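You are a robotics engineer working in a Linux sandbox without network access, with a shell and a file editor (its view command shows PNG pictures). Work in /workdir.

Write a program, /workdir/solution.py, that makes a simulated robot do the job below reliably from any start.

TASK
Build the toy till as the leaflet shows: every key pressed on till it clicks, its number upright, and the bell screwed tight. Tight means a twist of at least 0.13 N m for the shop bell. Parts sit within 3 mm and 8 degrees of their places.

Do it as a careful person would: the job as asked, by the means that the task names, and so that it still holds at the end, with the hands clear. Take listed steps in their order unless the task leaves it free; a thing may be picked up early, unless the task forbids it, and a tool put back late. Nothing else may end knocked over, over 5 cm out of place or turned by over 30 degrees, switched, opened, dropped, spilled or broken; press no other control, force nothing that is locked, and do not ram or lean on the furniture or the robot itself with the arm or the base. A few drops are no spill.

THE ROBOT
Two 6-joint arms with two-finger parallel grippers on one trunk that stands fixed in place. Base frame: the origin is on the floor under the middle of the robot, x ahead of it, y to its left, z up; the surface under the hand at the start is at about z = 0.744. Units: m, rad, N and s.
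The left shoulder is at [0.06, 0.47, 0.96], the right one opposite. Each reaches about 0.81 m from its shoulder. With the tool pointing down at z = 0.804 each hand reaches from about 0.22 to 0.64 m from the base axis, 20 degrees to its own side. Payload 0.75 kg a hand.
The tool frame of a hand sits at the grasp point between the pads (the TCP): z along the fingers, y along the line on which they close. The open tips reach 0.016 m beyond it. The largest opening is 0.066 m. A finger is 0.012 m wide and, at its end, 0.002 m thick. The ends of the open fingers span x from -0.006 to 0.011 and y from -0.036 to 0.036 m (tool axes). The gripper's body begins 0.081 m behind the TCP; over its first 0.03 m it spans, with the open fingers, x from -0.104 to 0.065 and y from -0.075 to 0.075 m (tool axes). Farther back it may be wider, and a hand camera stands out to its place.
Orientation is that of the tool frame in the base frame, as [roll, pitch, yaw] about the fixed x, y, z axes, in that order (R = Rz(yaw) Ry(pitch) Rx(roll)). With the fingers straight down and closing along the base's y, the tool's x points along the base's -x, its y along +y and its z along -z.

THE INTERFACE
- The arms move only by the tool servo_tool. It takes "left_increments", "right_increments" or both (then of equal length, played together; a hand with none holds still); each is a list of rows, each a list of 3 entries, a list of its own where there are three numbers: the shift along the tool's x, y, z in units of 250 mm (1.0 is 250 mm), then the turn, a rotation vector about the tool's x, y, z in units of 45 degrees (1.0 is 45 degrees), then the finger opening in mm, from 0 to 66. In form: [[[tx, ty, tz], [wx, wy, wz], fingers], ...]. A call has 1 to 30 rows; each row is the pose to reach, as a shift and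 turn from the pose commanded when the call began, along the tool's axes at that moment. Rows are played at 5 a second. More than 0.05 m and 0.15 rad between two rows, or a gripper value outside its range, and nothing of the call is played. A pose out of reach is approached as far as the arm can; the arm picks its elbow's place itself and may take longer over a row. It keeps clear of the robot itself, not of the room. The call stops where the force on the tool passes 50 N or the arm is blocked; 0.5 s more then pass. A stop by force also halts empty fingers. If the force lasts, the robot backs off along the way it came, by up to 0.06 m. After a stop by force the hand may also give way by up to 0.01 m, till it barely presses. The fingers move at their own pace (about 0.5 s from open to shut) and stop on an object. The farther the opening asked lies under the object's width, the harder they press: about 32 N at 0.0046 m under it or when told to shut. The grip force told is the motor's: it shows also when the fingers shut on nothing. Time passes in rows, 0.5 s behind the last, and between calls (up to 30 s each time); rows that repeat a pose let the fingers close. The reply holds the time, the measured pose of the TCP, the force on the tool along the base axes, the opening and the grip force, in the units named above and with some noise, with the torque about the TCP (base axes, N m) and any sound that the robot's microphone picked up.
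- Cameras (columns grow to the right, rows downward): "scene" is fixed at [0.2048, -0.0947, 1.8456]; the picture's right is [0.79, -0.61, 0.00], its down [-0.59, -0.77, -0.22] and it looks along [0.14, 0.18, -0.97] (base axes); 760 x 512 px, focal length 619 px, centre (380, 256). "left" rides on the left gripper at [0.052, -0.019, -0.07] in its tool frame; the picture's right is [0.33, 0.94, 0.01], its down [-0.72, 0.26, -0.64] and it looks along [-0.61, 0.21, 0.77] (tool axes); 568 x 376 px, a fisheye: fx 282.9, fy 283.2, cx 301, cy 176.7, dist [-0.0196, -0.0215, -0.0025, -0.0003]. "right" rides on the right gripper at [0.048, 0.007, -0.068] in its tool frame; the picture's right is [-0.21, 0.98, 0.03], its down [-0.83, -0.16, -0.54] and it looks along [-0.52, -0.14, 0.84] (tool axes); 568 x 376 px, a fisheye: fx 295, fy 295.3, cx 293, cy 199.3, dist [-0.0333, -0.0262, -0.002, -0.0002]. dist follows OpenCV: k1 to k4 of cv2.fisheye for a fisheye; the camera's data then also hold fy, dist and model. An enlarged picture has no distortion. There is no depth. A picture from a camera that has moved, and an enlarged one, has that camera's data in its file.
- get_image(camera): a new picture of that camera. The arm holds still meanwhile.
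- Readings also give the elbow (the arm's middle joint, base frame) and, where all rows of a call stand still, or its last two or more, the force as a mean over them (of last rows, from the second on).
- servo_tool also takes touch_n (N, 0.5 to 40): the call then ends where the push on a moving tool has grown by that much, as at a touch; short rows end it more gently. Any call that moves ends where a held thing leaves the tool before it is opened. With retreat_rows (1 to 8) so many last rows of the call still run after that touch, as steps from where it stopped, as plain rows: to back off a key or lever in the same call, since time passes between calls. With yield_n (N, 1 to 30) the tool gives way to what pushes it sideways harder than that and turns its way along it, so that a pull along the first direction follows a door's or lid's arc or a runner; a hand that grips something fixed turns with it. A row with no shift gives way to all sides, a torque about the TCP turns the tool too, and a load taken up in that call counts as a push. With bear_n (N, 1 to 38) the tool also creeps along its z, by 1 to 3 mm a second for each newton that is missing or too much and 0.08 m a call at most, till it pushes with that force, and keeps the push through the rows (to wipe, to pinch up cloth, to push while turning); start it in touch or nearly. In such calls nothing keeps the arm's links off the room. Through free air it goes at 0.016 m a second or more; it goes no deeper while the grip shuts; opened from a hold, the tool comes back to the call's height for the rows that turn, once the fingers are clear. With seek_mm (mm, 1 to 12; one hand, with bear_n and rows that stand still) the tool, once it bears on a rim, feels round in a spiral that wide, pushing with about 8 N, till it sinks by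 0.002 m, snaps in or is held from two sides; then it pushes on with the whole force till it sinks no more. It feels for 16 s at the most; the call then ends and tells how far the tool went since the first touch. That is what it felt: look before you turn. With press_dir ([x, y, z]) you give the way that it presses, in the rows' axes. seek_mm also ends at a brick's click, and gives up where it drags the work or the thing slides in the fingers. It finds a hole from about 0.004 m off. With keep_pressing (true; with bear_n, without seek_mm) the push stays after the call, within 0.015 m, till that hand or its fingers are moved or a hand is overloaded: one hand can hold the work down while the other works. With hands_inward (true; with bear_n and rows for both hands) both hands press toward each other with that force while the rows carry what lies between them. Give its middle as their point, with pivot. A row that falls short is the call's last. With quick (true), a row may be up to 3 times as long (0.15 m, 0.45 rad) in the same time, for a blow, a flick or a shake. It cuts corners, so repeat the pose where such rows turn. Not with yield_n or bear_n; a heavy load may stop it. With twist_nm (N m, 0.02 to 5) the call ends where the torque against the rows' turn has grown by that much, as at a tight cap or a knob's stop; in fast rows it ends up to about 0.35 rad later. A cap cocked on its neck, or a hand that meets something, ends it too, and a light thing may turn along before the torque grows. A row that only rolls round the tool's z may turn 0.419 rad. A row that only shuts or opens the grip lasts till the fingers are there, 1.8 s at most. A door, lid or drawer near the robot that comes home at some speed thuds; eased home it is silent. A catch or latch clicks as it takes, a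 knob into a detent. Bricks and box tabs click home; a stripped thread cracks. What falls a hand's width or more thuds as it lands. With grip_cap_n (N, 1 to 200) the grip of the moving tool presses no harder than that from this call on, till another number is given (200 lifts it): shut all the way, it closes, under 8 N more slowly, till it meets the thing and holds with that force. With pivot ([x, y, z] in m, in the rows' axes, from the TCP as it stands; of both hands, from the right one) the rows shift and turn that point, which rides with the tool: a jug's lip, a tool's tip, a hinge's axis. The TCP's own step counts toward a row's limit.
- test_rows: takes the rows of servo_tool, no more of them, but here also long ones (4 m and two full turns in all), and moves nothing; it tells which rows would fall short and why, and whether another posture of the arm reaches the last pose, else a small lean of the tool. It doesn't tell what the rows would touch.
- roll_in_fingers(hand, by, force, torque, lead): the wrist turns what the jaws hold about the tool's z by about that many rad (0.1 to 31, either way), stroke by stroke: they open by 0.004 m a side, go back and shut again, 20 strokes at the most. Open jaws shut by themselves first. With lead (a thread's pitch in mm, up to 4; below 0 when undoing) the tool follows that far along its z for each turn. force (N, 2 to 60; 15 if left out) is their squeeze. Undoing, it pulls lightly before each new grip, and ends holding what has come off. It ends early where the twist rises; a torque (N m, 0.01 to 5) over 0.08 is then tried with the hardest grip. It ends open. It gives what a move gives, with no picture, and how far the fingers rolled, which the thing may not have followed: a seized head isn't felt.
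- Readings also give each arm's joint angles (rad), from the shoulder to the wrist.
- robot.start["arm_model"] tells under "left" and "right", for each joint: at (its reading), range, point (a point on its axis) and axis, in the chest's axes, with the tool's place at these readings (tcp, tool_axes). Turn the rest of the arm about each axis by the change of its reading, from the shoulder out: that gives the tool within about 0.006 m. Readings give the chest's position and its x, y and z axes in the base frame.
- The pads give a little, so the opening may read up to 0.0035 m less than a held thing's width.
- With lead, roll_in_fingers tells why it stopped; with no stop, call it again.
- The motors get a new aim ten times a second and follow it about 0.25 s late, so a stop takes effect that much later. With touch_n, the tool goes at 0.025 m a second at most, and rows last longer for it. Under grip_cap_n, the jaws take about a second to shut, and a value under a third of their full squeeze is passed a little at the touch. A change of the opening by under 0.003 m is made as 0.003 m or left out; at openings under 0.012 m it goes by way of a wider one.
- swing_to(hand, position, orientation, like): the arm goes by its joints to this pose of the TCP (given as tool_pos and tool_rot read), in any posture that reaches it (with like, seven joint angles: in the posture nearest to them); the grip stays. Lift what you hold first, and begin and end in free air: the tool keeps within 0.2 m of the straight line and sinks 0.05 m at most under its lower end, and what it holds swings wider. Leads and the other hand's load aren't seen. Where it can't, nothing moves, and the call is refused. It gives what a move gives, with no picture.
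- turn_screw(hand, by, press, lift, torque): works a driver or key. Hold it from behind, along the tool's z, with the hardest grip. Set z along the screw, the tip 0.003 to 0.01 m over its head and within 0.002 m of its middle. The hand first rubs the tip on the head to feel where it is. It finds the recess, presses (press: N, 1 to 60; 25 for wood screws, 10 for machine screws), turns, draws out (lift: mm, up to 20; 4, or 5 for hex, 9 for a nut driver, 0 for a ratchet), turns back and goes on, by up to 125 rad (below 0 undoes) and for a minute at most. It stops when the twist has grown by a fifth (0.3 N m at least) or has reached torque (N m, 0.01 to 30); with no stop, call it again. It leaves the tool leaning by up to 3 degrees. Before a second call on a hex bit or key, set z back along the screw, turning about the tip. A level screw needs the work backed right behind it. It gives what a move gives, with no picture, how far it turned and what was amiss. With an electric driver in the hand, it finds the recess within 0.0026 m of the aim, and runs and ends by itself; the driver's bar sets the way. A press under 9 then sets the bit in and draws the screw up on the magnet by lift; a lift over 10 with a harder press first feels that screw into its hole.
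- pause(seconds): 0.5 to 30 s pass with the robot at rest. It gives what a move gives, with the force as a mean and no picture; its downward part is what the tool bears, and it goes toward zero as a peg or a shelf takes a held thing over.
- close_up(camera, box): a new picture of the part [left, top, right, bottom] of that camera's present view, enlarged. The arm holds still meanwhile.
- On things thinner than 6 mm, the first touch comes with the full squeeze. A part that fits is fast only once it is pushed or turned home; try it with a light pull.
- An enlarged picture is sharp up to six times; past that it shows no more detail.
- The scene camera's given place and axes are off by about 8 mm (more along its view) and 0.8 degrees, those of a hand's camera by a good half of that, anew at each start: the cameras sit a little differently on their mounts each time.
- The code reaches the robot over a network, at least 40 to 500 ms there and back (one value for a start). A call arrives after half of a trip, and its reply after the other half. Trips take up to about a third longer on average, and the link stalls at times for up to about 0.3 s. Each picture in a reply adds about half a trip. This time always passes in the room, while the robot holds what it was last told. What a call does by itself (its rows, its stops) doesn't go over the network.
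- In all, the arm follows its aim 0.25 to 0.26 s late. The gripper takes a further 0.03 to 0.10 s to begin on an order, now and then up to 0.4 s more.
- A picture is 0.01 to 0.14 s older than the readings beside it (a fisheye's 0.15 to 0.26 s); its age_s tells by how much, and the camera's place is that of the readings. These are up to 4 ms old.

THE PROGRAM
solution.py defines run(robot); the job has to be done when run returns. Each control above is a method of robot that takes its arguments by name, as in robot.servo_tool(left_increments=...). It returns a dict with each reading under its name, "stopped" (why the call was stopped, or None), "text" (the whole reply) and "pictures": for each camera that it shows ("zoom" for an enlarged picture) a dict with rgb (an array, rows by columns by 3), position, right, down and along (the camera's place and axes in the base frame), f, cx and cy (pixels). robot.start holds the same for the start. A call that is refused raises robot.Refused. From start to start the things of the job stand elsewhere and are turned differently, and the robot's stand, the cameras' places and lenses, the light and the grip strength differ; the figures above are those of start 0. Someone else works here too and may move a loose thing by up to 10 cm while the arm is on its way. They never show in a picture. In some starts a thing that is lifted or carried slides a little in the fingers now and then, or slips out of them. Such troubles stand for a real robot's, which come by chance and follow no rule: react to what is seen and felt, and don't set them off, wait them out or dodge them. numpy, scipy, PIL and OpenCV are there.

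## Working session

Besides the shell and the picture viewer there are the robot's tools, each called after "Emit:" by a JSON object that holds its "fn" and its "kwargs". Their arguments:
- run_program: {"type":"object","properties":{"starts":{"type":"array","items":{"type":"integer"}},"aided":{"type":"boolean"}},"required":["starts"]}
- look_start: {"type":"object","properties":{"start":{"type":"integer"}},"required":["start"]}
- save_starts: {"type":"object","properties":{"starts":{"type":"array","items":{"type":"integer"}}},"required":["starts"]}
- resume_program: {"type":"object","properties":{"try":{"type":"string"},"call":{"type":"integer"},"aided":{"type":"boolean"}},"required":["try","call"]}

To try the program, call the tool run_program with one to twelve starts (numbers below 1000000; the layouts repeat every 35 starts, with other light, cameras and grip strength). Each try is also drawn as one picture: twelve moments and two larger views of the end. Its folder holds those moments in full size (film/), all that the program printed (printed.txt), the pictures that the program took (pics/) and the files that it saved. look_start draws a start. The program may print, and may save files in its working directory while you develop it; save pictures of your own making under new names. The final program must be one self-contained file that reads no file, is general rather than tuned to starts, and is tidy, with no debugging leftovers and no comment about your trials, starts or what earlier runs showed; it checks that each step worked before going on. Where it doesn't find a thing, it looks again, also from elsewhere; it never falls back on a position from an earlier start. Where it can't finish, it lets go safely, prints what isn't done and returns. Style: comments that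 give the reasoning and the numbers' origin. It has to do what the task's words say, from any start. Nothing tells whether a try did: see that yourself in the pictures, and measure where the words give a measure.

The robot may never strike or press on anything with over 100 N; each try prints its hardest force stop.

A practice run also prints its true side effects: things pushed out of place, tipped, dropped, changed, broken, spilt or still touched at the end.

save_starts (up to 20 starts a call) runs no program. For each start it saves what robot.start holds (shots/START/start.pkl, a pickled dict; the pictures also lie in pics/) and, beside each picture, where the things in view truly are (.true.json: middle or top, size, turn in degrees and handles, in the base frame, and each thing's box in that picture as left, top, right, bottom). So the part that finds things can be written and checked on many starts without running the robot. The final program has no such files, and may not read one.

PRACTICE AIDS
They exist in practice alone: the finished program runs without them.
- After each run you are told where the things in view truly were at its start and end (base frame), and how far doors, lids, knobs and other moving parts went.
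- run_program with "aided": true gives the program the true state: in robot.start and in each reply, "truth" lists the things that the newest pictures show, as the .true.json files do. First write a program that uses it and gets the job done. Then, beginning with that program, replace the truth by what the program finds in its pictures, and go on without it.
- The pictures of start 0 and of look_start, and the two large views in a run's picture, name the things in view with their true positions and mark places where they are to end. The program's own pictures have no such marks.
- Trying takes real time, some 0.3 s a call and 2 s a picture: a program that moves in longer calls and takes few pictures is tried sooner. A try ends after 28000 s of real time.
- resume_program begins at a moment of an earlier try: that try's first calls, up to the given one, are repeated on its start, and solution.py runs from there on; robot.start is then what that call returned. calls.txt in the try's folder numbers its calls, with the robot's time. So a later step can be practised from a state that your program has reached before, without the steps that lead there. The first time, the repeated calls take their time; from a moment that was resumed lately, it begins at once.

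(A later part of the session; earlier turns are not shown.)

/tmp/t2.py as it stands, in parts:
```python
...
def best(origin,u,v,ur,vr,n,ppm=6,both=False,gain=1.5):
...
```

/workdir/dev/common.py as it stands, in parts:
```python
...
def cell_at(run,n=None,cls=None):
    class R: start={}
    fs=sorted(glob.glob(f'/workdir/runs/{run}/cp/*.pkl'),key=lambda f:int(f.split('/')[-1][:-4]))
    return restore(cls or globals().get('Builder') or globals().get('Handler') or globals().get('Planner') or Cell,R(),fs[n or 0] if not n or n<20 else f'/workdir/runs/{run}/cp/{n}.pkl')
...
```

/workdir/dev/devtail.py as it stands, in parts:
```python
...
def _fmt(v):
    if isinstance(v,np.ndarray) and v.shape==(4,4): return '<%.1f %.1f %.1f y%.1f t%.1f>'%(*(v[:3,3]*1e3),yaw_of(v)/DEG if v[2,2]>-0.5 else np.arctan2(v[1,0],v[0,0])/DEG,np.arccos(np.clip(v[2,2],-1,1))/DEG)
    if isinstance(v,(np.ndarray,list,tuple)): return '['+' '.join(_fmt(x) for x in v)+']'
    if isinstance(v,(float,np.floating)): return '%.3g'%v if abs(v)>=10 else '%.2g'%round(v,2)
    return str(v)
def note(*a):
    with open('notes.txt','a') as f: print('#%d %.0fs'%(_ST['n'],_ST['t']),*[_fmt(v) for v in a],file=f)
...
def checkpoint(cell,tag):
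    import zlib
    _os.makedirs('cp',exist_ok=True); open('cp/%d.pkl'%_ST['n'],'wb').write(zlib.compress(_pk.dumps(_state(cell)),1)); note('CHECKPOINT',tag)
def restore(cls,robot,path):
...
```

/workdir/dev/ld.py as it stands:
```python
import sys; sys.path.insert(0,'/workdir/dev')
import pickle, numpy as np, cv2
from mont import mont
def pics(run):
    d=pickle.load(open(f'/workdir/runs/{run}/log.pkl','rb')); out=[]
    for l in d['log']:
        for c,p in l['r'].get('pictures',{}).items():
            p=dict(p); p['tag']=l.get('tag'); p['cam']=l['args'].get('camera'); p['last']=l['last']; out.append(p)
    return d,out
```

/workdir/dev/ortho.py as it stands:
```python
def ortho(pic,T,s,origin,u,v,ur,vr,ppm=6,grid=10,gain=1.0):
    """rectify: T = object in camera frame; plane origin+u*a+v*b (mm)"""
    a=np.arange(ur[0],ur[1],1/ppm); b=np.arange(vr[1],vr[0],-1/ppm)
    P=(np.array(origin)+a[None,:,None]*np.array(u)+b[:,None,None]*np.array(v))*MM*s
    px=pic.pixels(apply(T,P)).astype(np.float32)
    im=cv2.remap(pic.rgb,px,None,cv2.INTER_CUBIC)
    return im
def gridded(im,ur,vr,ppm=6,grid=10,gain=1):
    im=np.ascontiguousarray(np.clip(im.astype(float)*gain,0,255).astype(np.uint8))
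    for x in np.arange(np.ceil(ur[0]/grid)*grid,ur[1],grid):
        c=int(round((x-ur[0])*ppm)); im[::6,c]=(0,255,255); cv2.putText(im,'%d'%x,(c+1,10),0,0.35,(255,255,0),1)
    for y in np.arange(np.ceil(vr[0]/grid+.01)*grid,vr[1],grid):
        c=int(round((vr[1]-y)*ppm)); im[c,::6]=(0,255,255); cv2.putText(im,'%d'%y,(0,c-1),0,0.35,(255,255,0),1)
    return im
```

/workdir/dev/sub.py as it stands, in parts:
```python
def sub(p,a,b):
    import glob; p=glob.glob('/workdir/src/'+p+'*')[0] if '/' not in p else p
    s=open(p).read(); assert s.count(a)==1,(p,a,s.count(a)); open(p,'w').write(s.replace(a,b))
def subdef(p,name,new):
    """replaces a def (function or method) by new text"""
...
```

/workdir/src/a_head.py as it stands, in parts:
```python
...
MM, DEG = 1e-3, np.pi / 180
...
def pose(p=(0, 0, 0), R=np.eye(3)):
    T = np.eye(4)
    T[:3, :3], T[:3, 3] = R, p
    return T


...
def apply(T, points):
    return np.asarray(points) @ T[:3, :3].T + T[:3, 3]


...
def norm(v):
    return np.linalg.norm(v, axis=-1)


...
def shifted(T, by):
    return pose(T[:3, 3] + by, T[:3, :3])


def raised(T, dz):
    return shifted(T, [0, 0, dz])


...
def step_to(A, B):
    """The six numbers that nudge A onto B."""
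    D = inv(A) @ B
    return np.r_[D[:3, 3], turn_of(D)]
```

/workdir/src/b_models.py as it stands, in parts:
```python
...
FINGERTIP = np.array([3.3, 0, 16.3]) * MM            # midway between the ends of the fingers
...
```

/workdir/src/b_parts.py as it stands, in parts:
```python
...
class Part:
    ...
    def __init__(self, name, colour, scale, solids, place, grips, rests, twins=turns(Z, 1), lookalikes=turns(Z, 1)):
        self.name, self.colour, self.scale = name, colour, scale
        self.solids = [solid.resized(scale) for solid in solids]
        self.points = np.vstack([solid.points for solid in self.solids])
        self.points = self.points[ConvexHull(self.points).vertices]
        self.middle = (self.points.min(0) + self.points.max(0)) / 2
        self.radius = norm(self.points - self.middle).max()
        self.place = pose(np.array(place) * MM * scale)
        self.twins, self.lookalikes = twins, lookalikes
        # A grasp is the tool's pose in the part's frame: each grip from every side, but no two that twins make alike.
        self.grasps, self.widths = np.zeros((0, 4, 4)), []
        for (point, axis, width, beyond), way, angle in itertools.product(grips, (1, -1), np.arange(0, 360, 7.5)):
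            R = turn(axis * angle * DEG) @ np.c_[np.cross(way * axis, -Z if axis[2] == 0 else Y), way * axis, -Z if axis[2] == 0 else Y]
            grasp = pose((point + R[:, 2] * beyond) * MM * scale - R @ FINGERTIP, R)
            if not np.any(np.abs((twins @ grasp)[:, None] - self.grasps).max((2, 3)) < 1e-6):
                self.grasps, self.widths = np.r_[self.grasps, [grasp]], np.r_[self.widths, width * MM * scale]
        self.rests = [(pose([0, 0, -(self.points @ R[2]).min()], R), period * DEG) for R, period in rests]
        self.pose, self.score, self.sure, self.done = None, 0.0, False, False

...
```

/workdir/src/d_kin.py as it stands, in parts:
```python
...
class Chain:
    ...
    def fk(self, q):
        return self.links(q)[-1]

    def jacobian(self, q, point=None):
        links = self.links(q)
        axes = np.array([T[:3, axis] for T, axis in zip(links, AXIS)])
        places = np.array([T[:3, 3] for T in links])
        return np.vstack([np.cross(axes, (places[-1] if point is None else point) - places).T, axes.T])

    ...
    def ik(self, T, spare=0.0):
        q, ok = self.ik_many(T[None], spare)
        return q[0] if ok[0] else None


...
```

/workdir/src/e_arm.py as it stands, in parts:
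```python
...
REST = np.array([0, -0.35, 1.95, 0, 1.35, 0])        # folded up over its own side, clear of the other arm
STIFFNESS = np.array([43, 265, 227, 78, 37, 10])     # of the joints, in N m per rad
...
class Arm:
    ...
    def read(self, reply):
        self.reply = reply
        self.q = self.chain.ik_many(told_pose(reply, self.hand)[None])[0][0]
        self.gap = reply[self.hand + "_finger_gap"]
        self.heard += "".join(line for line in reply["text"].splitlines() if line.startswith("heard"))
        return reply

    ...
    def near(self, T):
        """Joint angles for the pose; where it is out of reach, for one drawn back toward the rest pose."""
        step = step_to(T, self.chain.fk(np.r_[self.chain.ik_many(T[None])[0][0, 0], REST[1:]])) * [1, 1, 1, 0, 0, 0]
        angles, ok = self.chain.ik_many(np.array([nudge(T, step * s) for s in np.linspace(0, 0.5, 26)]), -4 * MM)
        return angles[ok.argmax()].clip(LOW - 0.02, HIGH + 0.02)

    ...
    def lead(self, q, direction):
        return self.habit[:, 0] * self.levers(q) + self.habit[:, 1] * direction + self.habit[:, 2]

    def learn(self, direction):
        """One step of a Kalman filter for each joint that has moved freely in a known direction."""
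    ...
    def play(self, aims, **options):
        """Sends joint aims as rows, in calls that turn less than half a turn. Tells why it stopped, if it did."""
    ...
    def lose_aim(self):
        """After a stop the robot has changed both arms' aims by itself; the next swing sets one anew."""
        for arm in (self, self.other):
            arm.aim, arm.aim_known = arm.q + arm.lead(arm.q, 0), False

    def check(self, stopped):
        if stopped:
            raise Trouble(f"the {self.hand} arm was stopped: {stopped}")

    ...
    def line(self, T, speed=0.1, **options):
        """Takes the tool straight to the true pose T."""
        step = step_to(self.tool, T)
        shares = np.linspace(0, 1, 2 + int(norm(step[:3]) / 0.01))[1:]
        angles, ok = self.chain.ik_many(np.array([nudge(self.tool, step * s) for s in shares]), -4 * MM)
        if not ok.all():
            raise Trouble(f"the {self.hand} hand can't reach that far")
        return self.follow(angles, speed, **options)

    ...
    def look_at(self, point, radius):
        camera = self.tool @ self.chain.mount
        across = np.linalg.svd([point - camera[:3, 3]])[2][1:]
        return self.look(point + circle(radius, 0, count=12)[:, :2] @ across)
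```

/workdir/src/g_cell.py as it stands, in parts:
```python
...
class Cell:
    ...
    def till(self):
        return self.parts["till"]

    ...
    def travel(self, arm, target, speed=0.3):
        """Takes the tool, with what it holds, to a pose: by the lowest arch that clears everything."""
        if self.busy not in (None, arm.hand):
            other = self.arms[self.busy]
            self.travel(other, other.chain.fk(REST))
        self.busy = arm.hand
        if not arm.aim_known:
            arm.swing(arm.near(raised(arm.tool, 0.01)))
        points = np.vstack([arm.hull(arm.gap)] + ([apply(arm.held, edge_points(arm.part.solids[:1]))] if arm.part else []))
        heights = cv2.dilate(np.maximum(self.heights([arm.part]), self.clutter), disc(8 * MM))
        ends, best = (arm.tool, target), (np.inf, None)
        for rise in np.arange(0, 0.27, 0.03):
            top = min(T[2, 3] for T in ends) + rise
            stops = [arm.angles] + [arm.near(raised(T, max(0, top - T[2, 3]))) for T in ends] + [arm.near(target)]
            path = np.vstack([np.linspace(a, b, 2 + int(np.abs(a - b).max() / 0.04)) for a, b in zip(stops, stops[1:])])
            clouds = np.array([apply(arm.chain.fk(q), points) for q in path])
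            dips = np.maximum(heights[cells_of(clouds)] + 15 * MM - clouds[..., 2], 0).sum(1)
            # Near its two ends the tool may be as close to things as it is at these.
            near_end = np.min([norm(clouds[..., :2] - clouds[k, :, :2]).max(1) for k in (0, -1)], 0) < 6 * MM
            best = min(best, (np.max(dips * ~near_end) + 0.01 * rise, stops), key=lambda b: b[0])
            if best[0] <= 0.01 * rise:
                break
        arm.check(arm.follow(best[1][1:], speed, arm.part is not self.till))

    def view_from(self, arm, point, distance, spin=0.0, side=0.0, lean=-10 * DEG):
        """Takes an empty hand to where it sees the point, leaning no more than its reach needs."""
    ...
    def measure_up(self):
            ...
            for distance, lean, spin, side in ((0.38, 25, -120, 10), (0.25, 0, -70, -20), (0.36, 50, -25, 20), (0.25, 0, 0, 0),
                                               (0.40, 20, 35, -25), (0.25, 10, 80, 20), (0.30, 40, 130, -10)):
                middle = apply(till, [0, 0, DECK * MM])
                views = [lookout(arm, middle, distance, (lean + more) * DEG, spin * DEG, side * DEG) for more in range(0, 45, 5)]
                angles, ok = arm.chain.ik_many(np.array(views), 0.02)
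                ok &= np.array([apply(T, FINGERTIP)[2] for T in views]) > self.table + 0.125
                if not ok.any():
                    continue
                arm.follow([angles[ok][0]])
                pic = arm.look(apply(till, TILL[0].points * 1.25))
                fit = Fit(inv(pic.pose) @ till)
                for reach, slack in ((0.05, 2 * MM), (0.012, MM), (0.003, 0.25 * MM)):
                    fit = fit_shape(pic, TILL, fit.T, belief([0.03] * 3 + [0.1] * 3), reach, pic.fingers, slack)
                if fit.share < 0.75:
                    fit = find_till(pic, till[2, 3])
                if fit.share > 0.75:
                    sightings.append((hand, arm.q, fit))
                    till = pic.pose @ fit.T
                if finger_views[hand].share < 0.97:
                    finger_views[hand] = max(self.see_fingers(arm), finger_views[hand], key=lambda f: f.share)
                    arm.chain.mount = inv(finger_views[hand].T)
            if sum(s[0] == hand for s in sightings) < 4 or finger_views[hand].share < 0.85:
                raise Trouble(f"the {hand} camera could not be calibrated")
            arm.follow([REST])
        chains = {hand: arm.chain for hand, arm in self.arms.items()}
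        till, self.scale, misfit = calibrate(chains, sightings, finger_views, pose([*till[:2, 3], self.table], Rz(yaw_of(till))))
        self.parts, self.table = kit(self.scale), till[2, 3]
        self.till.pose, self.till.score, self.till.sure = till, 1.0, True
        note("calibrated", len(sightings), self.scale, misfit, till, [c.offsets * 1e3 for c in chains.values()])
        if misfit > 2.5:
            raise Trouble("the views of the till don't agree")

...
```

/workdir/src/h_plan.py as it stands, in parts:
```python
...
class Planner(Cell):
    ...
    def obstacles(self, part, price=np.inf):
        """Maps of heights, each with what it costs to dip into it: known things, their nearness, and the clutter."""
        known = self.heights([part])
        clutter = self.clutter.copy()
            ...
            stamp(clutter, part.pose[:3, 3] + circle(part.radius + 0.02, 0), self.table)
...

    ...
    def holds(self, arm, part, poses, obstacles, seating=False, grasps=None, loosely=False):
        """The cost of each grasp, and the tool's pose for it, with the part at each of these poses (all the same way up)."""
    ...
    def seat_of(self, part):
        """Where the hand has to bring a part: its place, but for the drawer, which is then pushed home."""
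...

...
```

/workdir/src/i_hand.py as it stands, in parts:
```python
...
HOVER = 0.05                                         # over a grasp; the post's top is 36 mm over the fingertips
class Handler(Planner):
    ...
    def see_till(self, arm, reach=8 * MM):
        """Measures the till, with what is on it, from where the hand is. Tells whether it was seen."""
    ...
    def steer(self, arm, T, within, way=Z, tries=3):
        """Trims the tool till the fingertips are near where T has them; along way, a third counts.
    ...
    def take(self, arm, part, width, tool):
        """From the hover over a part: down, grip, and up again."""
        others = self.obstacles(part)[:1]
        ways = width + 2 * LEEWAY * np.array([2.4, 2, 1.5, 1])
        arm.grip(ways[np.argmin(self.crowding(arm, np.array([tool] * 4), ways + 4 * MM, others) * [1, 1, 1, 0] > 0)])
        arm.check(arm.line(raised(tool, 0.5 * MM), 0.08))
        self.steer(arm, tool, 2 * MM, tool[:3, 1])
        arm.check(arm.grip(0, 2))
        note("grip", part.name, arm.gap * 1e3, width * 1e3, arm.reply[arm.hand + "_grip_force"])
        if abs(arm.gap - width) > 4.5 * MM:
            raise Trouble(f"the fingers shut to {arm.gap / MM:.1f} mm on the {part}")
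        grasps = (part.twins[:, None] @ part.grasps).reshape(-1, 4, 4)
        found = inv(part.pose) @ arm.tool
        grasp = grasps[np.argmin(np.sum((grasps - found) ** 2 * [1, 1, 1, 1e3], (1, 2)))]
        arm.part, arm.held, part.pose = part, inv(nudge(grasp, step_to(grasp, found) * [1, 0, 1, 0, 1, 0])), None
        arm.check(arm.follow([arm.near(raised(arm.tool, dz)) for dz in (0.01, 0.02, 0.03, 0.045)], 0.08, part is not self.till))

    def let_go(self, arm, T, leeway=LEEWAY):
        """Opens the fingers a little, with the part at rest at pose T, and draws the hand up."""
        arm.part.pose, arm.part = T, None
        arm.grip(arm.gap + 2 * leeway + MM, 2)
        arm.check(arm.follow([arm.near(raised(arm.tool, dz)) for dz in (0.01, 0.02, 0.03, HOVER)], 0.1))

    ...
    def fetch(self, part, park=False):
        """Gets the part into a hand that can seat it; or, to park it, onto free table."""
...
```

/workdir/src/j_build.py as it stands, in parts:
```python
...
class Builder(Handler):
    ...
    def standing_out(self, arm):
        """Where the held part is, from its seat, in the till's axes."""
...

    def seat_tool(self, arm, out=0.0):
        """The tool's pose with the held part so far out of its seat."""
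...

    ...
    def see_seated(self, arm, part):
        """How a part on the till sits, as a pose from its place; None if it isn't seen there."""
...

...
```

```bash
cd /workdir && cat dev/build.sh dev/n.sh dev/show.py dev/sub.py dev/common.py dev/forces.py; cat /tmp/x.py; ls runs
```

```text
#!/bin/bash
# usage: dev/build.sh [experiment.py]  -> solution.py with the dev harness
cd /workdir; cat src/[a-z]_*.py $1 dev/devtail.py > solution.py; python3 -c "import solution"
#!/bin/bash
# dev/n.sh RUN [extra patterns to drop]
f=$(ls -d /workdir/runs/${1/_/_start}* | head -1)/notes.txt; shift; d=""; for p in "$@"; do d="$d -e $p"; done
cut -c1-220 $f | grep -v -e judge -e see_till -e ' plan ' -e steer -e identify $d | sed 's/ [0-9]*s / /; s/-0 /0 /g'; echo till: $(grep see_till $f | awk '{printf "%s ",$4}'); echo steer: $(grep steer $f | awk '{printf "%s",$4}')
# usage: show.py RUN cols scale n1 n2 a-b ... : looks with their last fits per shape -> /tmp/a.png
exec(open('/workdir/dev/common.py').read())
run,cols,sc=sys.argv[1],int(sys.argv[2]),float(sys.argv[3]); want=[]
run=[r.split('/')[-1] for r in sorted(glob.glob('/workdir/runs/'+run.replace('_','_start')))][0]
for a in sys.argv[4:]: want+=list(range(int(a.split('-')[0]),int(a.split('-')[-1])+1))
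try: F=stream(f'/workdir/runs/{run}/fits.pkl')
except FileNotFoundError: F=[]
out=[]
for p in looks(run,min(want),max(want)):
    if p.n not in want: continue
    im=p.rgb.copy(); G={}
    for f in F:
        if f[0]==p.n and (f[1] not in G or f[2]>=G[f[1]][2]-0.1): G[f[1]]=f
    for f in G.values():
        for u,k in zip(f[4].astype(float),f[5]): cv2.circle(im,(int(round(u[0]*8)),int(round(u[1]*8))),8,(0,255,0) if k else (255,0,255),-1,cv2.LINE_AA,3)
    im=np.ascontiguousarray(im[::-1,::-1]); cv2.putText(im,'#%d '%p.n+' '.join('%.2f'%f[2] for f in G.values()),(5,25),0,0.8,(255,255,0),2); out.append(im)
mont(out,cols,scale=sc)
def sub(p,a,b):
    import glob; p=glob.glob('/workdir/src/'+p+'*')[0] if '/' not in p else p
    s=open(p).read(); assert s.count(a)==1,(p,a,s.count(a)); open(p,'w').write(s.replace(a,b))
def subdef(p,name,new):
    """replaces a def (function or method) by new text"""
    import glob,re; p=glob.glob('/workdir/src/'+p+'*')[0]; L=open(p).read().split('\n')
    i=[k for k,l in enumerate(L) if re.match(r'\s*def '+name+r'\(',l)]; assert len(i)==1,(name,i); i=i[0]
    ind=len(L[i])-len(L[i].lstrip()); j=i+1
    while j<len(L) and (not L[j].strip() or len(L[j])-len(L[j].lstrip())>ind): j+=1
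    while not L[j-1].strip(): j-=1
    L[i:j]=new.strip('\n').split('\n') if new else []
    if not new: del L[i]
    open(p,'w').write('\n'.join(L))
import sys,time,glob; sys.path.insert(0,'/workdir/dev')
from ld import *
for f in sorted(glob.glob('/workdir/src/[a-y]_*.py'))+['/workdir/dev/ba.py']: exec(compile(open(f).read(),f,'exec'))
np.set_printoptions(precision=1,suppress=True,linewidth=200)
def fing(ch,gap): return [(FINGERS[s],inv(ch.mount)@pose([0,s*gap/2,0])) for s in(1,-1)]
def calpic(p,CH):
    h=p['cam']; c=CH[h]; q=c.ik_many(toolT(p['last'],h)[None])[0][0]
    pic=Picture(p,c.fk(q+c.offsets)@c.mount); pic.others=fing(c,p['last'][h+'_finger_gap']); return pic
exec(open('/workdir/dev/ortho.py').read())
def note(*a): pass
def stream(path):
    out=[]
    with open(path,'rb') as f:
        while True:
            try: out.append(pickle.load(f))
            except EOFError: return out
def looks(run,lo=0,hi=10**9):
    out=[]
    for d in stream(f'/workdir/runs/{run}/looks.pkl'):
        if not lo<=d['n']<=hi: continue
        rgb=cv2.imdecode(d['png'],1) if d['file'] is None else np.ascontiguousarray(cv2.imread(f"/workdir/runs/{run}/pics/{d['file']}")[...,::-1])
        p=Picture(dict(rgb=rgb,f=d['f'],cx=d['centre'][0]+.5,cy=d['centre'][1]+.5),d['pose'],[(FINGERS[s],inv(d['mount'])@pose([0,s*d['gap']/2,0])) for s in(1,-1)])
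        p.n,p.hand,p.q,p.gap,p.mount=d['n'],d['hand'],d['q'],d['gap'],d['mount']; out.append(p)
    return out
def start_of(run):
    st,d=pickle.load(open(sorted(glob.glob(f'/workdir/runs/{run}/cp/*.pkl'),key=lambda f:int(f.split('/')[-1][:-4]))[0],'rb'))
    for p in st['pictures'].values(): p['rgb']=np.zeros(p['shape'],np.uint8)
    return st,d[1]
import json
NAMES={'till body':'till','cash insert':'drawer','display post':'post','price display':'display','paper roll':'roll','gold play coin':'gold','silver play coin':'silver','brown play coin':'brown',**{f'number {w} key':str(i) for i,w in enumerate('zero one two three four five six seven eight nine'.split())}}
def truth(s,till):
    T={NAMES[t['name']]:pose([*t['centre'][:2],t['foot_top_z'][0]],Rz(t['yaw']*DEG)) for t in json.load(open(glob.glob(f'/workdir/shots/{s}/pics/*scene.true.json')[0]))['things']}
    return {k:till@inv(T['till'])@v for k,v in T.items()}
class D(dict): __getattr__=dict.get
def adjust(make,par,O,free=None,its=9,reach=.008):
    """O: [pic,guess,scale,others,prior]"""
    for it in range(its):
        sl=(1.0 if it<its/3 else 0.5 if it<its*2/3 else 0.25)*MM; F=[]
        for pic,g,s,oth,pr in O:
            f=fit_shape(pic,[x.resized(s) for x in make(D(par))],g,pr,reach,oth,sl); f.guess,f.prior=g,pr; F.append(f)
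        par,sd,r=bundle(lambda p:make(D(p)),par,free or list(par),[(o[0],f,o[2]) for o,f in zip(O,F) if f.share>.4],sig=0.7,slack=sl)
    print(round(r,2),' '.join(f'{k}={par[k]:.2f}({sd[k]:.2f})' for k in sd),np.round([f.share*100 for f in F]).astype(int))
    return par,F
_t=open('/workdir/dev/devtail.py').read(); _pk=pickle; _ST={}
exec(_t[_t.index('def _fmt'):_t.index('def note')]+_t[_t.index('def restore'):_t.index('_run=run')])
def cell_at(run,n=None,cls=None):
    class R: start={}
    fs=sorted(glob.glob(f'/workdir/runs/{run}/cp/*.pkl'),key=lambda f:int(f.split('/')[-1][:-4]))
    return restore(cls or globals().get('Builder') or globals().get('Handler') or globals().get('Planner') or Cell,R(),fs[n or 0] if not n or n<20 else f'/workdir/runs/{run}/cp/{n}.pkl')
def mapimg(c):
    im=np.zeros(GRID+(3,),np.uint8); im[c.floor]=(90,90,90); im[c.clutter>c.table+MM]=(150,100,40)
    h=c.heights(); im[h>c.table+MM]=(60,120,220)
    if getattr(c,'site',None) is not None: cv2.polylines(im,[cv2.convexHull(np.int32(np.stack(cells_of(c.footprint(c.site))[::-1],-1)))],True,(255,255,0))
    im=np.ascontiguousarray(im[::-1,::-1])
    for p in c.parts.values():
        if p.pose is not None: i,j=cells_of(p.pose[:3,3]); cv2.putText(im,p.name[:3],(int(GRID[1]-j-3),int(GRID[0]-i+3)),0,0.35,(255,255,255))
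    return im[60:430,130:770]
# usage: forces.py RUN lo hi : per call pose, gap, force
exec(open('/workdir/dev/common.py').read())
run=sys.argv[1].replace('_','_start'); lo,hi=int(sys.argv[2]),int(sys.argv[3])
for n,name,k,r in stream(f'/workdir/runs/{run}/calls.pkl'):
    if lo<=n<=hi and name not in('close_up',):
        h=k.get('hand') or ('left' if 'left_increments' in k else 'right'); T=told_pose(r,h); rows=k.get(h+'_increments')
        print(n,name[:5],h[0],'%.0fs'%r['t'],_fmt(T),'cmd',(T[:3,:3]@rows[-1][0]*250 if rows else ''),'F',np.array(r[h+'_contact_force']),'T',np.round(r[h+'_wrist_torque'],2).tolist(),'gap %.1f'%(r[h+'_finger_gap']*1e3))


def run(robot):
    c = restore(Builder, robot, '/workdir/runs/011_start44/cp/217.pkl')
    for a in c.arms.values(): a.aim_known=False
    for name in ('drawer','total','post','display'):
        part=c.parts[name]
        arm=c.fetch(part); checkpoint(c,'held '+name)
        c.enter(arm)
        for f in (8,14) if name!='drawer' else (): c.slide_in(arm,f)
        c.see_till(arm); c.see_held(arm); note('after',inv(c.seat_of(part))@arm.tool@arm.held)
        c.let_go(arm,arm.tool@arm.held,3*MM); part.done=True
        c.see_seated(arm,part)
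        if name=='drawer': checkpoint(c,'drawn'); c.push_drawer()
        checkpoint(c,'done '+name)
002_start18
004_start0
005_start0
005_start12
006_start2
007_start5
008_start23
009_start10
009_start13
009_start30
009_start4
010_start10
010_start30
010_start40
010_start44
010_start50
010_start57
011_start44
012_start44
013_start44
014_start44
015_start44
016_start44
017_start44
018_start44
019_start44
```

```bash
cd /workdir && export OMP_NUM_THREADS=1 && dev/n.sh 019_44 | head -40; python3 dev/show.py 019_44 3 0.7 221-242
```

```text
#224 see_again drawer 0.9 True [-0.44 1.6 0.49 4.1 13.4 1.7]
#227 grip drawer 3.6 4 33
#229 see_held drawer 0.89 3.6 [-0.2 -0.45 1.6 -4.3 3 -1.9]
#229 CHECKPOINT held drawer
#231   REPLY servo_tool [left hand out of reach, approached as far as the arm can: row 4 (row 4: the arm would meet the robot's body; short by 0.004 m and 0.0 rad)]
#233 see_held drawer 0.51 3.6 [1 -0.79 -3.1 -20.9 -177 -11.2]
#240 slide_in drawer 2 [-2.7 1.4 2.3] [-2.4 5.5 0.4]
#242 see_held drawer 0.64 3.6 [2.4 -1.7 -5.6 -20.1 -193 -5]
#242 after <1.2 1.3 18.6 y0.4 t10.7>
#246 seated drawer <0.6 -66.0 17.2 y-1.7 t10.6> 0.56
#246 CHECKPOINT drawn
#246 poke right 0.87 <2.3 -85.8 28.2 y90.0 t172.0>
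#253 pushed [-7 -5.5 9.1]
#257 seated drawer <0.2 -4.3 0.1 y3.5 t0.0> 0.11
#257 CHECKPOINT done drawer
#262 see_again total 0.87 True [-0.96 -2.1 1.3 3.7 2.2 -4.7]
#268 grip total 55.2 57.4 33
#270 see_held total 0.92 55.2 [-0.22 0.13 -0.79 -7.5 -7.1 -1.5]
#270 CHECKPOINT held total
#272 Traceback (most recent call last):
  File "solution.py", line 1722, in run
    try: _run(_Rec(robot))
         ~~~~^^^^^^^^^^^^^
  File "solution.py", line 1655, in run
    c.enter(arm)
    ~~~~~~~^^^^^
  File "solution.py", line 1615, in enter
    self.line_up(arm)
    ~~~~~~~~~~~~^^^^^
  File "solution.py", line 1590, in line_up
    raise Trouble("the till is not where it was")
<run_path>.Trouble: the till is not where it was

till: 0.89 0.88 0.41 0.48 0.2 0.1 0.23
steer: 043
```

View /tmp/a.png

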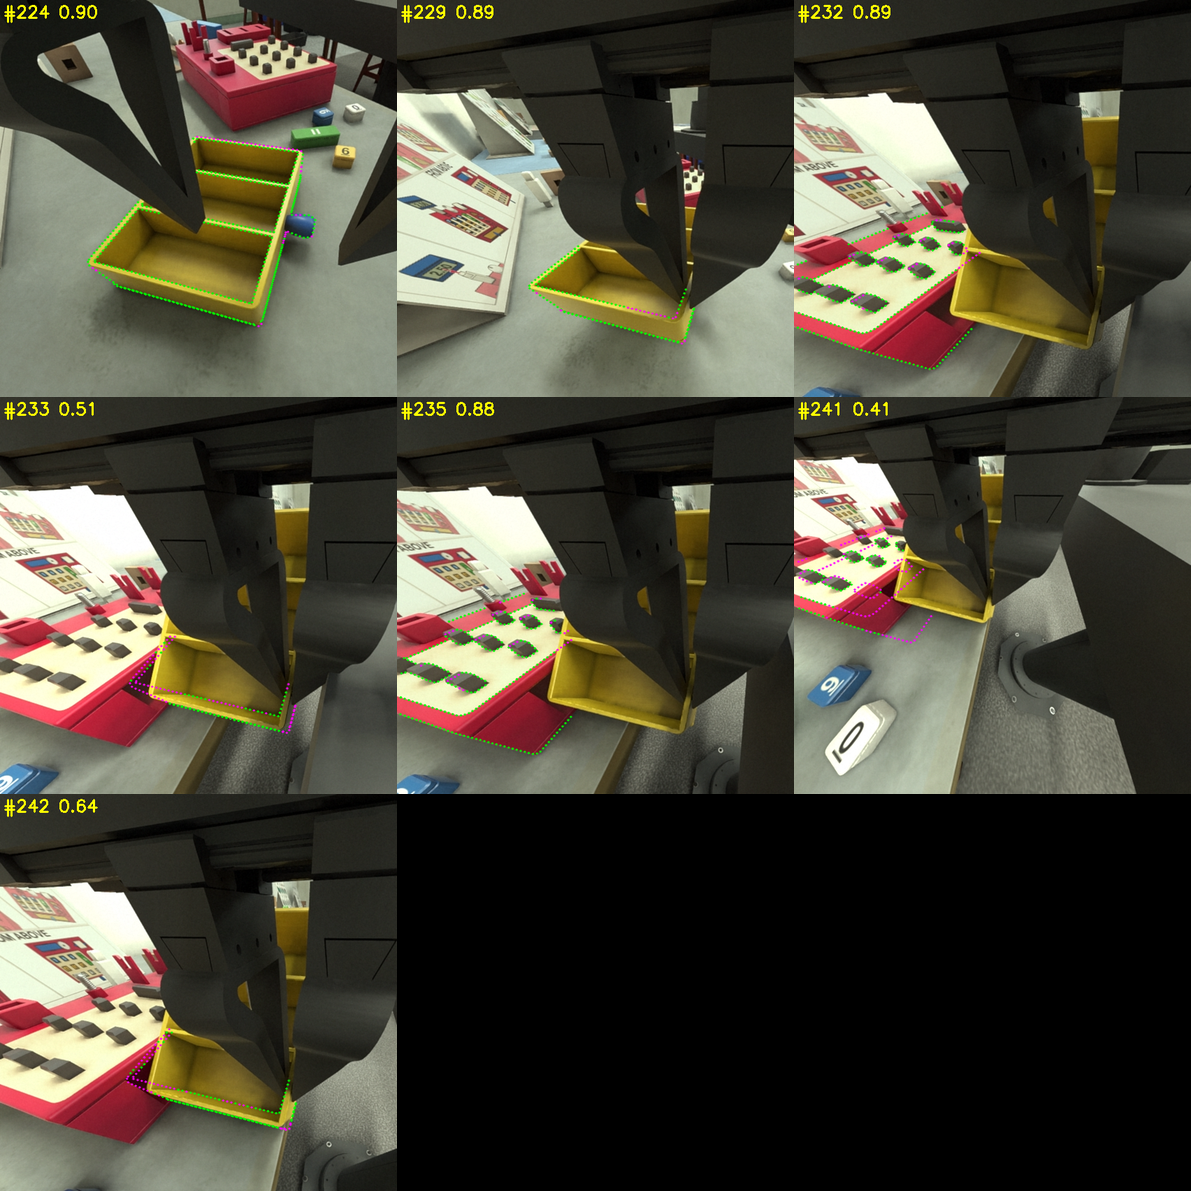

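```bash
cd /workdir && ls runs/019_start44 runs/019_start44/film; python3 dev/forces.py 019_44 226 241; python3 - <<'E'
import cv2,glob,numpy as np
fs=sorted(glob.glob('/workdir/runs/019_start44/film/*'))
ims=[cv2.imread(f) for f in fs[:12] if f.endswith(('png','jpg'))]
print(ims[0].shape)
ims=[cv2.resize(i,(600,int(600*i.shape[0]/i.shape[1]))) for i in ims[1:7]]
cv2.imwrite('/tmp/a.png',np.vstack([np.hstack(ims[:2]),np.hstack(ims[2:4]),np.hstack(ims[4:6])]))
E
```

```text
runs/019_start44:
calls.pkl
calls.txt
cp
film
film.png
fits.pkl
looks.pkl
notes.txt
pics
printed.txt
solution.py

runs/019_start44/film:
00_231s.png
01_244s.png
02_244s.png
03_257s.png
04_257s.png
05_272s.png
06_272s.png
07_287s.png
08_287s.png
09_303s.png
10_303s.png
11_306s.png
226 servo l 244s <554.4 285.5 783.4 y51.4 t175.1> cmd [ -5.    0.4 -54.4] F [ 1.2 -0.7  2.6] T [-0.02, 0.12, -0.06] gap 28.0
227 servo l 245s <554.6 285.5 783.5 y51.6 t174.9> cmd [0. 0. 0.] F [1.1 0.5 2.6] T [-0.25, 0.23, -0.09] gap 3.6
228 servo l 247s <553.0 286.8 822.4 y51.8 t174.3> cmd [ 8.2  0.2 60.3] F [-0.4 -0.4 -6. ] T [0.15, -0.08, -0.02] gap 3.6
230 servo l 249s <311.3 45.8 876.0 y84.1 t175.0> cmd [ -86.5 -332.    44.2] F [ 5.7 -9.3 -3.4] T [0.18, 0.03, -0.1] gap 3.6
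231 servo l 251s <204.5 12.0 804.8 y96.2 t176.0> cmd [-104.7  -55.8 -102.3] F [ 2.2 -1.3  1.7] T [0.2, 0.22, -0.03] gap 3.6
234 servo l 253s <223.0 11.7 796.2 y96.0 t175.6> cmd [25.2 -4.6 -3.2] F [-3.   8.2  0.5] T [0.21, 0.1, 0.07] gap 3.6
236 servo l 254s <223.0 12.7 796.3 y96.0 t175.3> cmd [-3.3  2.4 -0.7] F [-1.   3.2 -0.6] T [0.06, 0.12, 0.0] gap 3.6
237 servo l 256s <222.5 13.4 795.4 y96.0 t175.2> cmd [-0.9  3.1 -4. ] F [0.1 0.1 0.5] T [0.19, 0.2, 0.02] gap 3.6
238 servo l 257s <222.7 13.6 793.8 y96.3 t175.2> cmd [ 2.4 -2.6  0.5] F [-1.9  4.3  1.1] T [0.21, 0.1, -0.05] gap 3.6
239 servo l 258s <223.4 11.4 793.3 y96.3 t175.3> cmd [-1.2 -4.1  1. ] F [-2.6  8.   0.9] T [0.21, 0.0, -0.03] gap 3.6
240 servo l 264s <277.5 14.0 792.7 y96.4 t175.4> cmd [54.4  4.5 -1. ] F [-2.4  5.5  0.4] T [-0.02, -0.07, -0.18] gap 3.6
(400, 640, 3)
```

View /tmp/a.png

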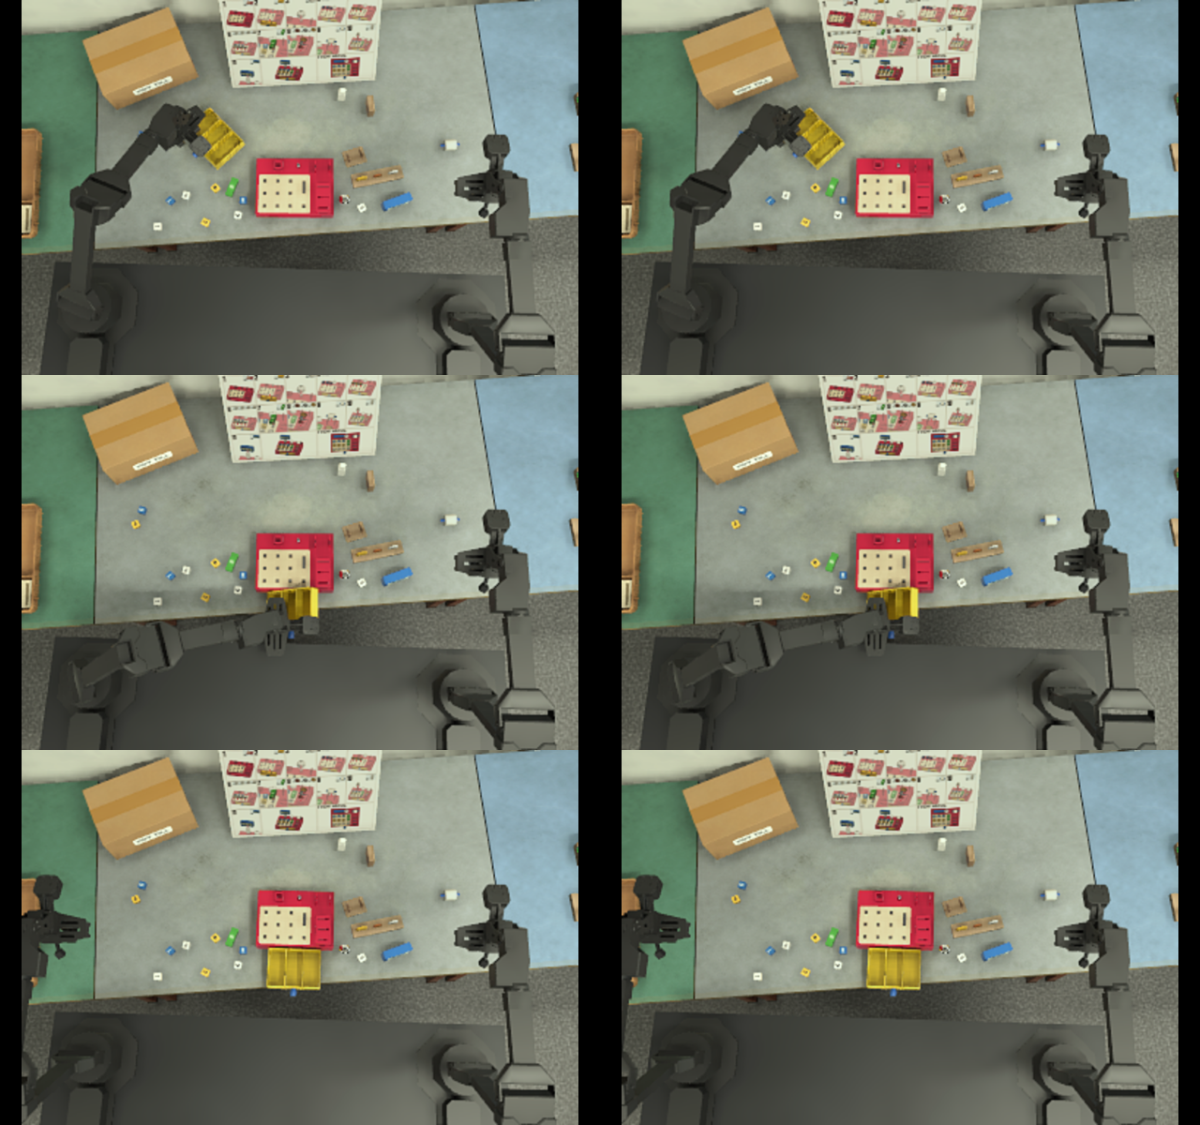

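```bash
cd /workdir && export OMP_NUM_THREADS=1 && python3 - <<'E'
exec(open('dev/sub.py').read())
subdef('e_arm','follow','''
    def paced(self, qs, speed):
        """Motor angles, row by row, along a path: at up to speed m/s, easing in and out, and resting at its end."""
        tools = [self.chain.fk(q) for q in qs]
        steps = np.array([step_to(A, B) for A, B in zip(tools, tools[1:])])
        turned = np.maximum(norm(steps[:, 3:]), np.abs(np.diff(qs, axis=0)).max(1))
        way = np.r_[0, np.cumsum(np.maximum(norm(steps[:, :3]), 0.18 * turned) + 1e-9)]
        count = int(np.ceil(way[-1] / (0.2 * speed))) + 2
        pace = np.minimum(1, np.minimum(np.arange(1, count + 1) / 2, (np.arange(count, 0, -1) - 0.5) / 3))
        marks = way[-1] * np.r_[np.cumsum(pace) / pace.sum(), 1]
        return np.array([np.interp(marks, way, column) for column in qs.T]).T

    def follow(self, legs, speed=0.3, learn=True, push=None, **options):
        """Goes along legs, each a list of true joint angles, leading sag and friction.

        With push, a force in N, the fingertips then press with that force for a moment and ease off again.
        """
        aims, first, last, direction = [], self.q, self.q, np.zeros(6)
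        for leg in legs:
            first, qs = last, np.vstack([last, leg - self.chain.offsets])
            if leg is legs[-1] or np.ptp(qs, axis=0).max() > 0.005:
                for q in self.paced(qs, speed):
                    direction, last = np.clip(direction + (q - last) / 0.002, -1, 1), q
                    aims.append(q + self.lead(q, direction))
        if push is not None:
            angles = legs[-1][-1]
            beyond = self.chain.jacobian(angles, apply(self.chain.fk(angles), FINGERTIP))[:3].T @ push / STIFFNESS
            aims += [aims[-1] + beyond * share for share in (0.35, 0.7, 1, 1, 0.4, 0, 0)]
        stopped = self.play(aims, quick=speed > 0.1, **options)
        if learn and push is None and not stopped and self.aim_known:
            self.learn(direction * (np.abs(last - first) > 0.015))
        return stopped
''')
sub('e_arm','return self.follow(angles, speed, **options)','''return self.follow([angles], speed, **options)

    def rise(self, by, speed=0.08, learn=True):
        """Draws the tool straight up, as far as the arm's reach allows."""
        self.check(self.follow([[self.near(raised(self.tool, dz)) for dz in np.linspace(0, by, 6)[1:]]], speed, learn))''')
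sub('g_cell','arm.follow(best[1][1:], speed,','arm.follow([[stop] for stop in best[1][1:]], speed,')
sub('g_cell','arm.follow([angles[ok][0]])','arm.follow([angles[ok][:1]])')
sub('g_cell','arm.follow([REST])','arm.follow([[REST]])')
sub('i_hand','arm.check(arm.follow([arm.near(raised(arm.tool, dz)) for dz in (0.01, 0.02, 0.03, 0.045)], 0.08, part is not self.till))','arm.rise(0.045, learn=part is not self.till)')
sub('i_hand','arm.check(arm.follow([arm.near(raised(arm.tool, dz)) for dz in (0.01, 0.02, 0.03, HOVER)], 0.1))','arm.rise(HOVER, 0.1)')
sub('b_parts','''            grasp = pose((point + R[:, 2] * beyond) * MM * scale - R @ FINGERTIP, R)''','''            tip = FINGERTIP * [name != "bell", 1, 1]             # the bell has to turn on the wrist's own axis
            grasp = pose((point + R[:, 2] * beyond) * MM * scale - R @ tip, R)''')
E
cat > /tmp/x.py <<'E'


def run(robot):
    c = restore(Builder, robot, '/workdir/runs/011_start44/cp/217.pkl')
    for a in c.arms.values(): a.aim_known=False
    part=c.parts['bell']
    arm=c.fetch(part); checkpoint(c,'held bell')
    arm.look_at(apply(arm.tool@arm.held,[0,0,0]),0.04)
    T=c.seat_tool(arm,0.04)
    q=arm.chain.ik(T); note('q',q)
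    q[5]=-2.7; T=arm.chain.fk(q); c.travel(arm,T)
    c.see_till(arm)
    def tool(out): return shifted(T,apply(c.seat_of(part),[0,0,out])-(T@arm.held)[:3,3])
    arm.line(tool(0.021),0.05); c.see_till(arm,2*MM); c.steer(arm,tool(0.020),0.7*MM,Z,5)
    checkpoint(c,'over')
    arm.line(tool(0.010),0.02,learn=False); note('down',c.standing_out(arm)*1e3,arm.reply[arm.hand+'_contact_force'])
    arm.look_at(apply(arm.tool@arm.held,[0,0,0]),0.04); note('down',c.standing_out(arm)*1e3)
    for k in range(6):
        arm.play([arm.aim+[0,0,0,0,0,0.9*s] for s in (1/7,2/7,3/7,4/7,5/7,6/7,1,1)])
        note('turn',k,c.standing_out(arm)*1e3,arm.reply[arm.hand+'_contact_force'],arm.reply[arm.hand+'_wrist_torque'],(arm.aim-arm.q)*1e3)
    c.see_till(arm); arm.look_at(apply(arm.tool@arm.held,[0,0,0]),0.04); note('end',c.standing_out(arm)*1e3)
    checkpoint(c,'started')
    for k in range(2):
        r=arm.read(robot.roll_in_fingers(hand=arm.hand,by=12,torque=0.18,lead=2.0))
        c.see_till(arm); arm.look_at(apply(arm.tool@arm.held,[0,0,0]),0.04); note('rolled',c.standing_out(arm)*1e3,arm.q,arm.gap*1e3)
    arm.lose_aim(); arm.opening=arm.gap
    part.pose,arm.part=c.seat_of(part),None
    arm.rise(0.05); c.see_seated(arm,part)
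    c.view_from(arm,part.pose[:3,3],0.18,lean=30*DEG); c.see_seated(arm,part)
E
dev/build.sh /tmp/x.py
```

```text
(no output)
```

Emit:
{"fn": "resume_program", "kwargs": {"try": "011_start44", "call": 217}}

```text
start 44: the program ran to its end; ended at 231 s after 0 calls; force stops 0; side effects: none; picture: runs/020_start44/film.png
truly, at the start (base frame, m): till body middle [0.515, -0.024, 0.787], turned -77.0 degrees; cash insert middle [0.552, 0.22, 0.764], turned -134.0 degrees; display post middle [0.704, -0.167, 0.781], turned -95.0 degrees; price display middle [0.382, -0.33, 0.767], turned -68.0 degrees; paper roll middle [0.56, -0.491, 0.763], turned -84.0 degrees; gold play coin middle [0.448, -0.229, 0.768], turned 103.0 degrees; silver play coin middle [0.47, -0.321, 0.766], turned 103.0 degrees; brown play coin middle [0.459, -0.276, 0.764], turned 103.0 degrees; number five key middle [0.308, 0.22, 0.755], turned -26.0 degrees; number seven key middle [0.368, 0.328, 0.755], turned 50.0 degrees; number two key middle [0.385, 0.282, 0.755], turned -103.0 degrees; number nine key middle [0.338, 0.066, 0.755], turned -158.0 degrees; number one key middle [0.291, 0.357, 0.755], turned 6.0 degrees; number zero key middle [0.331, 0.127, 0.755], turned 173.0 degrees; number eight key middle [0.566, 0.43, 0.755], turned 167.0 degrees; number three key middle [0.369, -0.017, 0.755], turned -149.0 degrees
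truly, at the end (base frame, m): till body middle [0.413, -0.035, 0.787], turned -89.0 degrees; cash insert middle [0.552, 0.22, 0.764], turned -134.0 degrees; display post middle [0.704, -0.167, 0.781], turned -95.0 degrees; price display middle [0.382, -0.33, 0.767], turned -68.0 degrees; paper roll middle [0.56, -0.491, 0.763], turned -84.0 degrees; gold play coin middle [0.448, -0.229, 0.768], turned 103.0 degrees; silver play coin middle [0.47, -0.321, 0.766], turned 103.0 degrees; brown play coin middle [0.459, -0.276, 0.764], turned 103.0 degrees; number five key middle [0.308, 0.22, 0.755], turned -26.0 degrees; number seven key middle [0.368, 0.328, 0.755], turned 50.0 degrees; number two key middle [0.385, 0.282, 0.755], turned -103.0 degrees; number nine key middle [0.375, 0.114, 0.755], turned -89.0 degrees; number one key middle [0.291, 0.357, 0.755], turned 6.0 degrees; number zero key middle [0.331, 0.127, 0.755], turned 173.0 degrees; number eight key middle [0.566, 0.43, 0.755], turned 167.0 degrees; number three key middle [0.364, -0.231, 0.755], turned -149.0 degrees
EXC ke the {part} from where it lies")
<run_path>.Trouble: no hand can take the bell from where it lies

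real 0 s, cpu 0 s
```

```bash
cd /workdir && export OMP_NUM_THREADS=1 && cut -c1-400 runs/020_start44/notes.txt | grep -v judge; python3 dev/show.py 020_44 4 0.55 218-300
```

```text
#217 0s plan bell left inf inf <0.0 0.0 0.0 y0.0 t90.0> None
#217 0s Traceback (most recent call last):
  File "solution.py", line 1748, in run
    try: _run(_Rec(robot))
         ~~~~^^^^^^^^^^^^^
  File "solution.py", line 1665, in run
    arm=c.fetch(part); checkpoint(c,'held bell')
  File "solution.py", line 1523, in fetch
    arm, width, tool, stopover = self.plan(part, park)
                                 ~~~~~~~~~^^^^^^^^^^^^
  File "solution.py", line 1383, in plan
    raise Trouble(f"no hand can take the {part} from where it lies")
<run_path>.Trouble: no hand can take the bell from where it lies
Traceback (most recent call last):
  File "/workdir/dev/show.py", line 9, in <module>
    for p in looks(run,min(want),max(want)):
             ~~~~~^^^^^^^^^^^^^^^^^^^^^^^^^
  File "<string>", line 19, in looks
  File "<string>", line 13, in stream
FileNotFoundError: [Errno 2] No such file or directory: '/workdir/runs/020_start44/looks.pkl'
```

View /tmp/a.png

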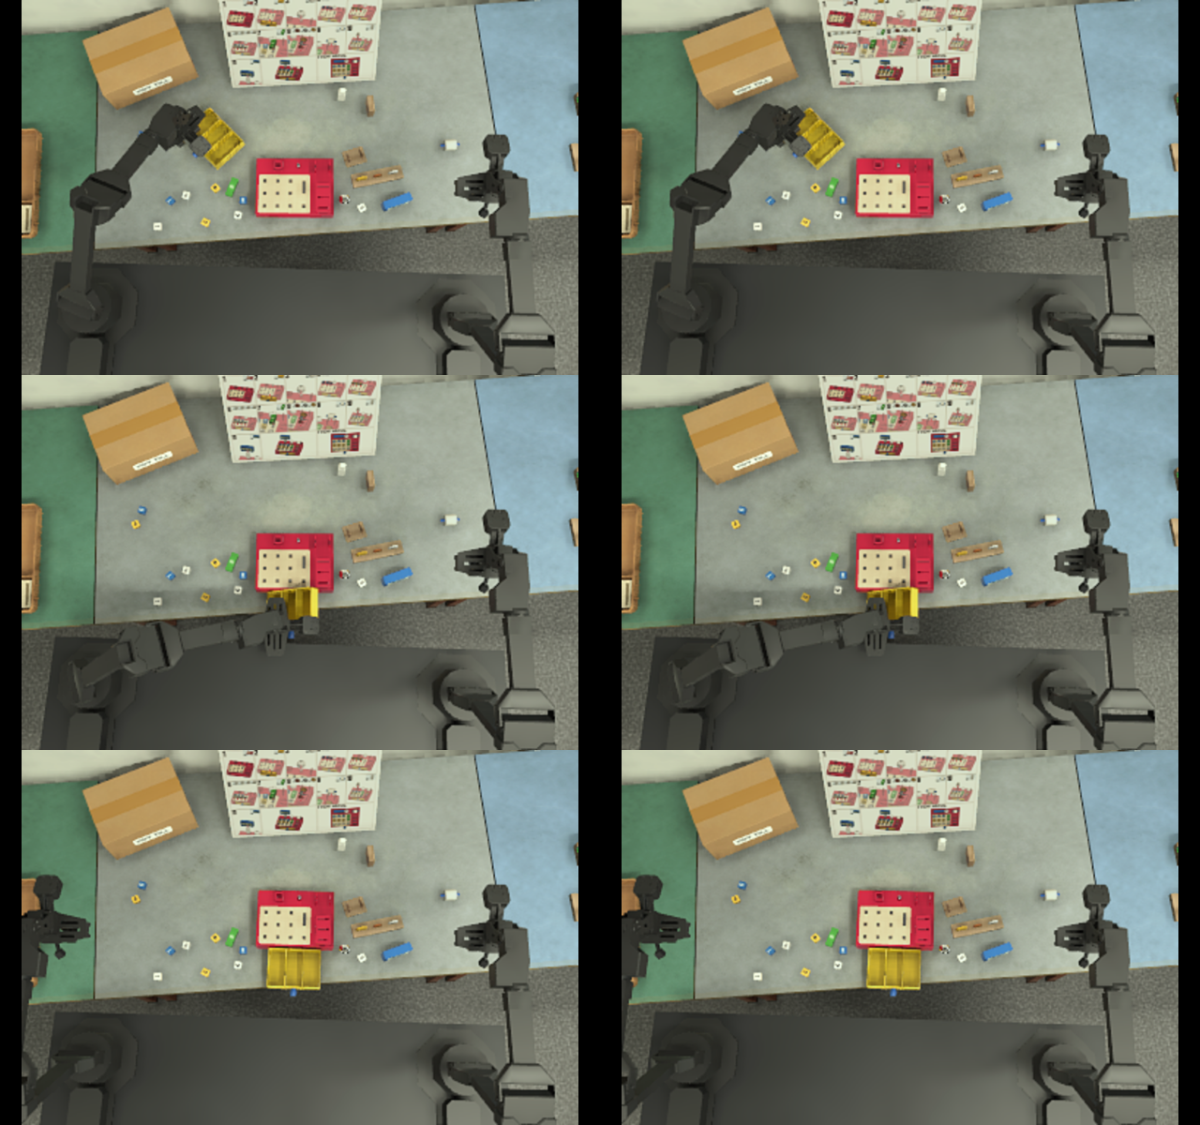

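```bash
cd /workdir && export OMP_NUM_THREADS=1 && python3 - <<'E'
exec(open('dev/common.py').read())
c=cell_at('011_start44',217); p=c.parts['bell']; print(_fmt(p.pose),c.table,_fmt(c.till.pose),_fmt(c.seat_of(p)))
for a in c.arms.values():
    for ob in ([],c.obstacles(p)):
        print(a.hand,c.holds(a,p,p.pose[None],ob)[0].min(),c.holds(a,p,c.seat_of(p)[None],ob,True)[0].min(), norm(c.seat_of(p)[:2,3]-a.chain.shoulder[:2]))
E
```

```text
<388.0 -188.0 754.3 y0.0 t0.0> 0.7472723159272119 <416.4 -41.3 747.1 y-89.6 t0.1> <474.6 -50.9 810.2 y-89.6 t0.1>
left inf inf 0.6657347510680571
left inf inf 0.6657347510680571
right 0.02194173753638351 inf 0.5895773932348481
right 0.46481365005558717 inf 0.5895773932348481
```

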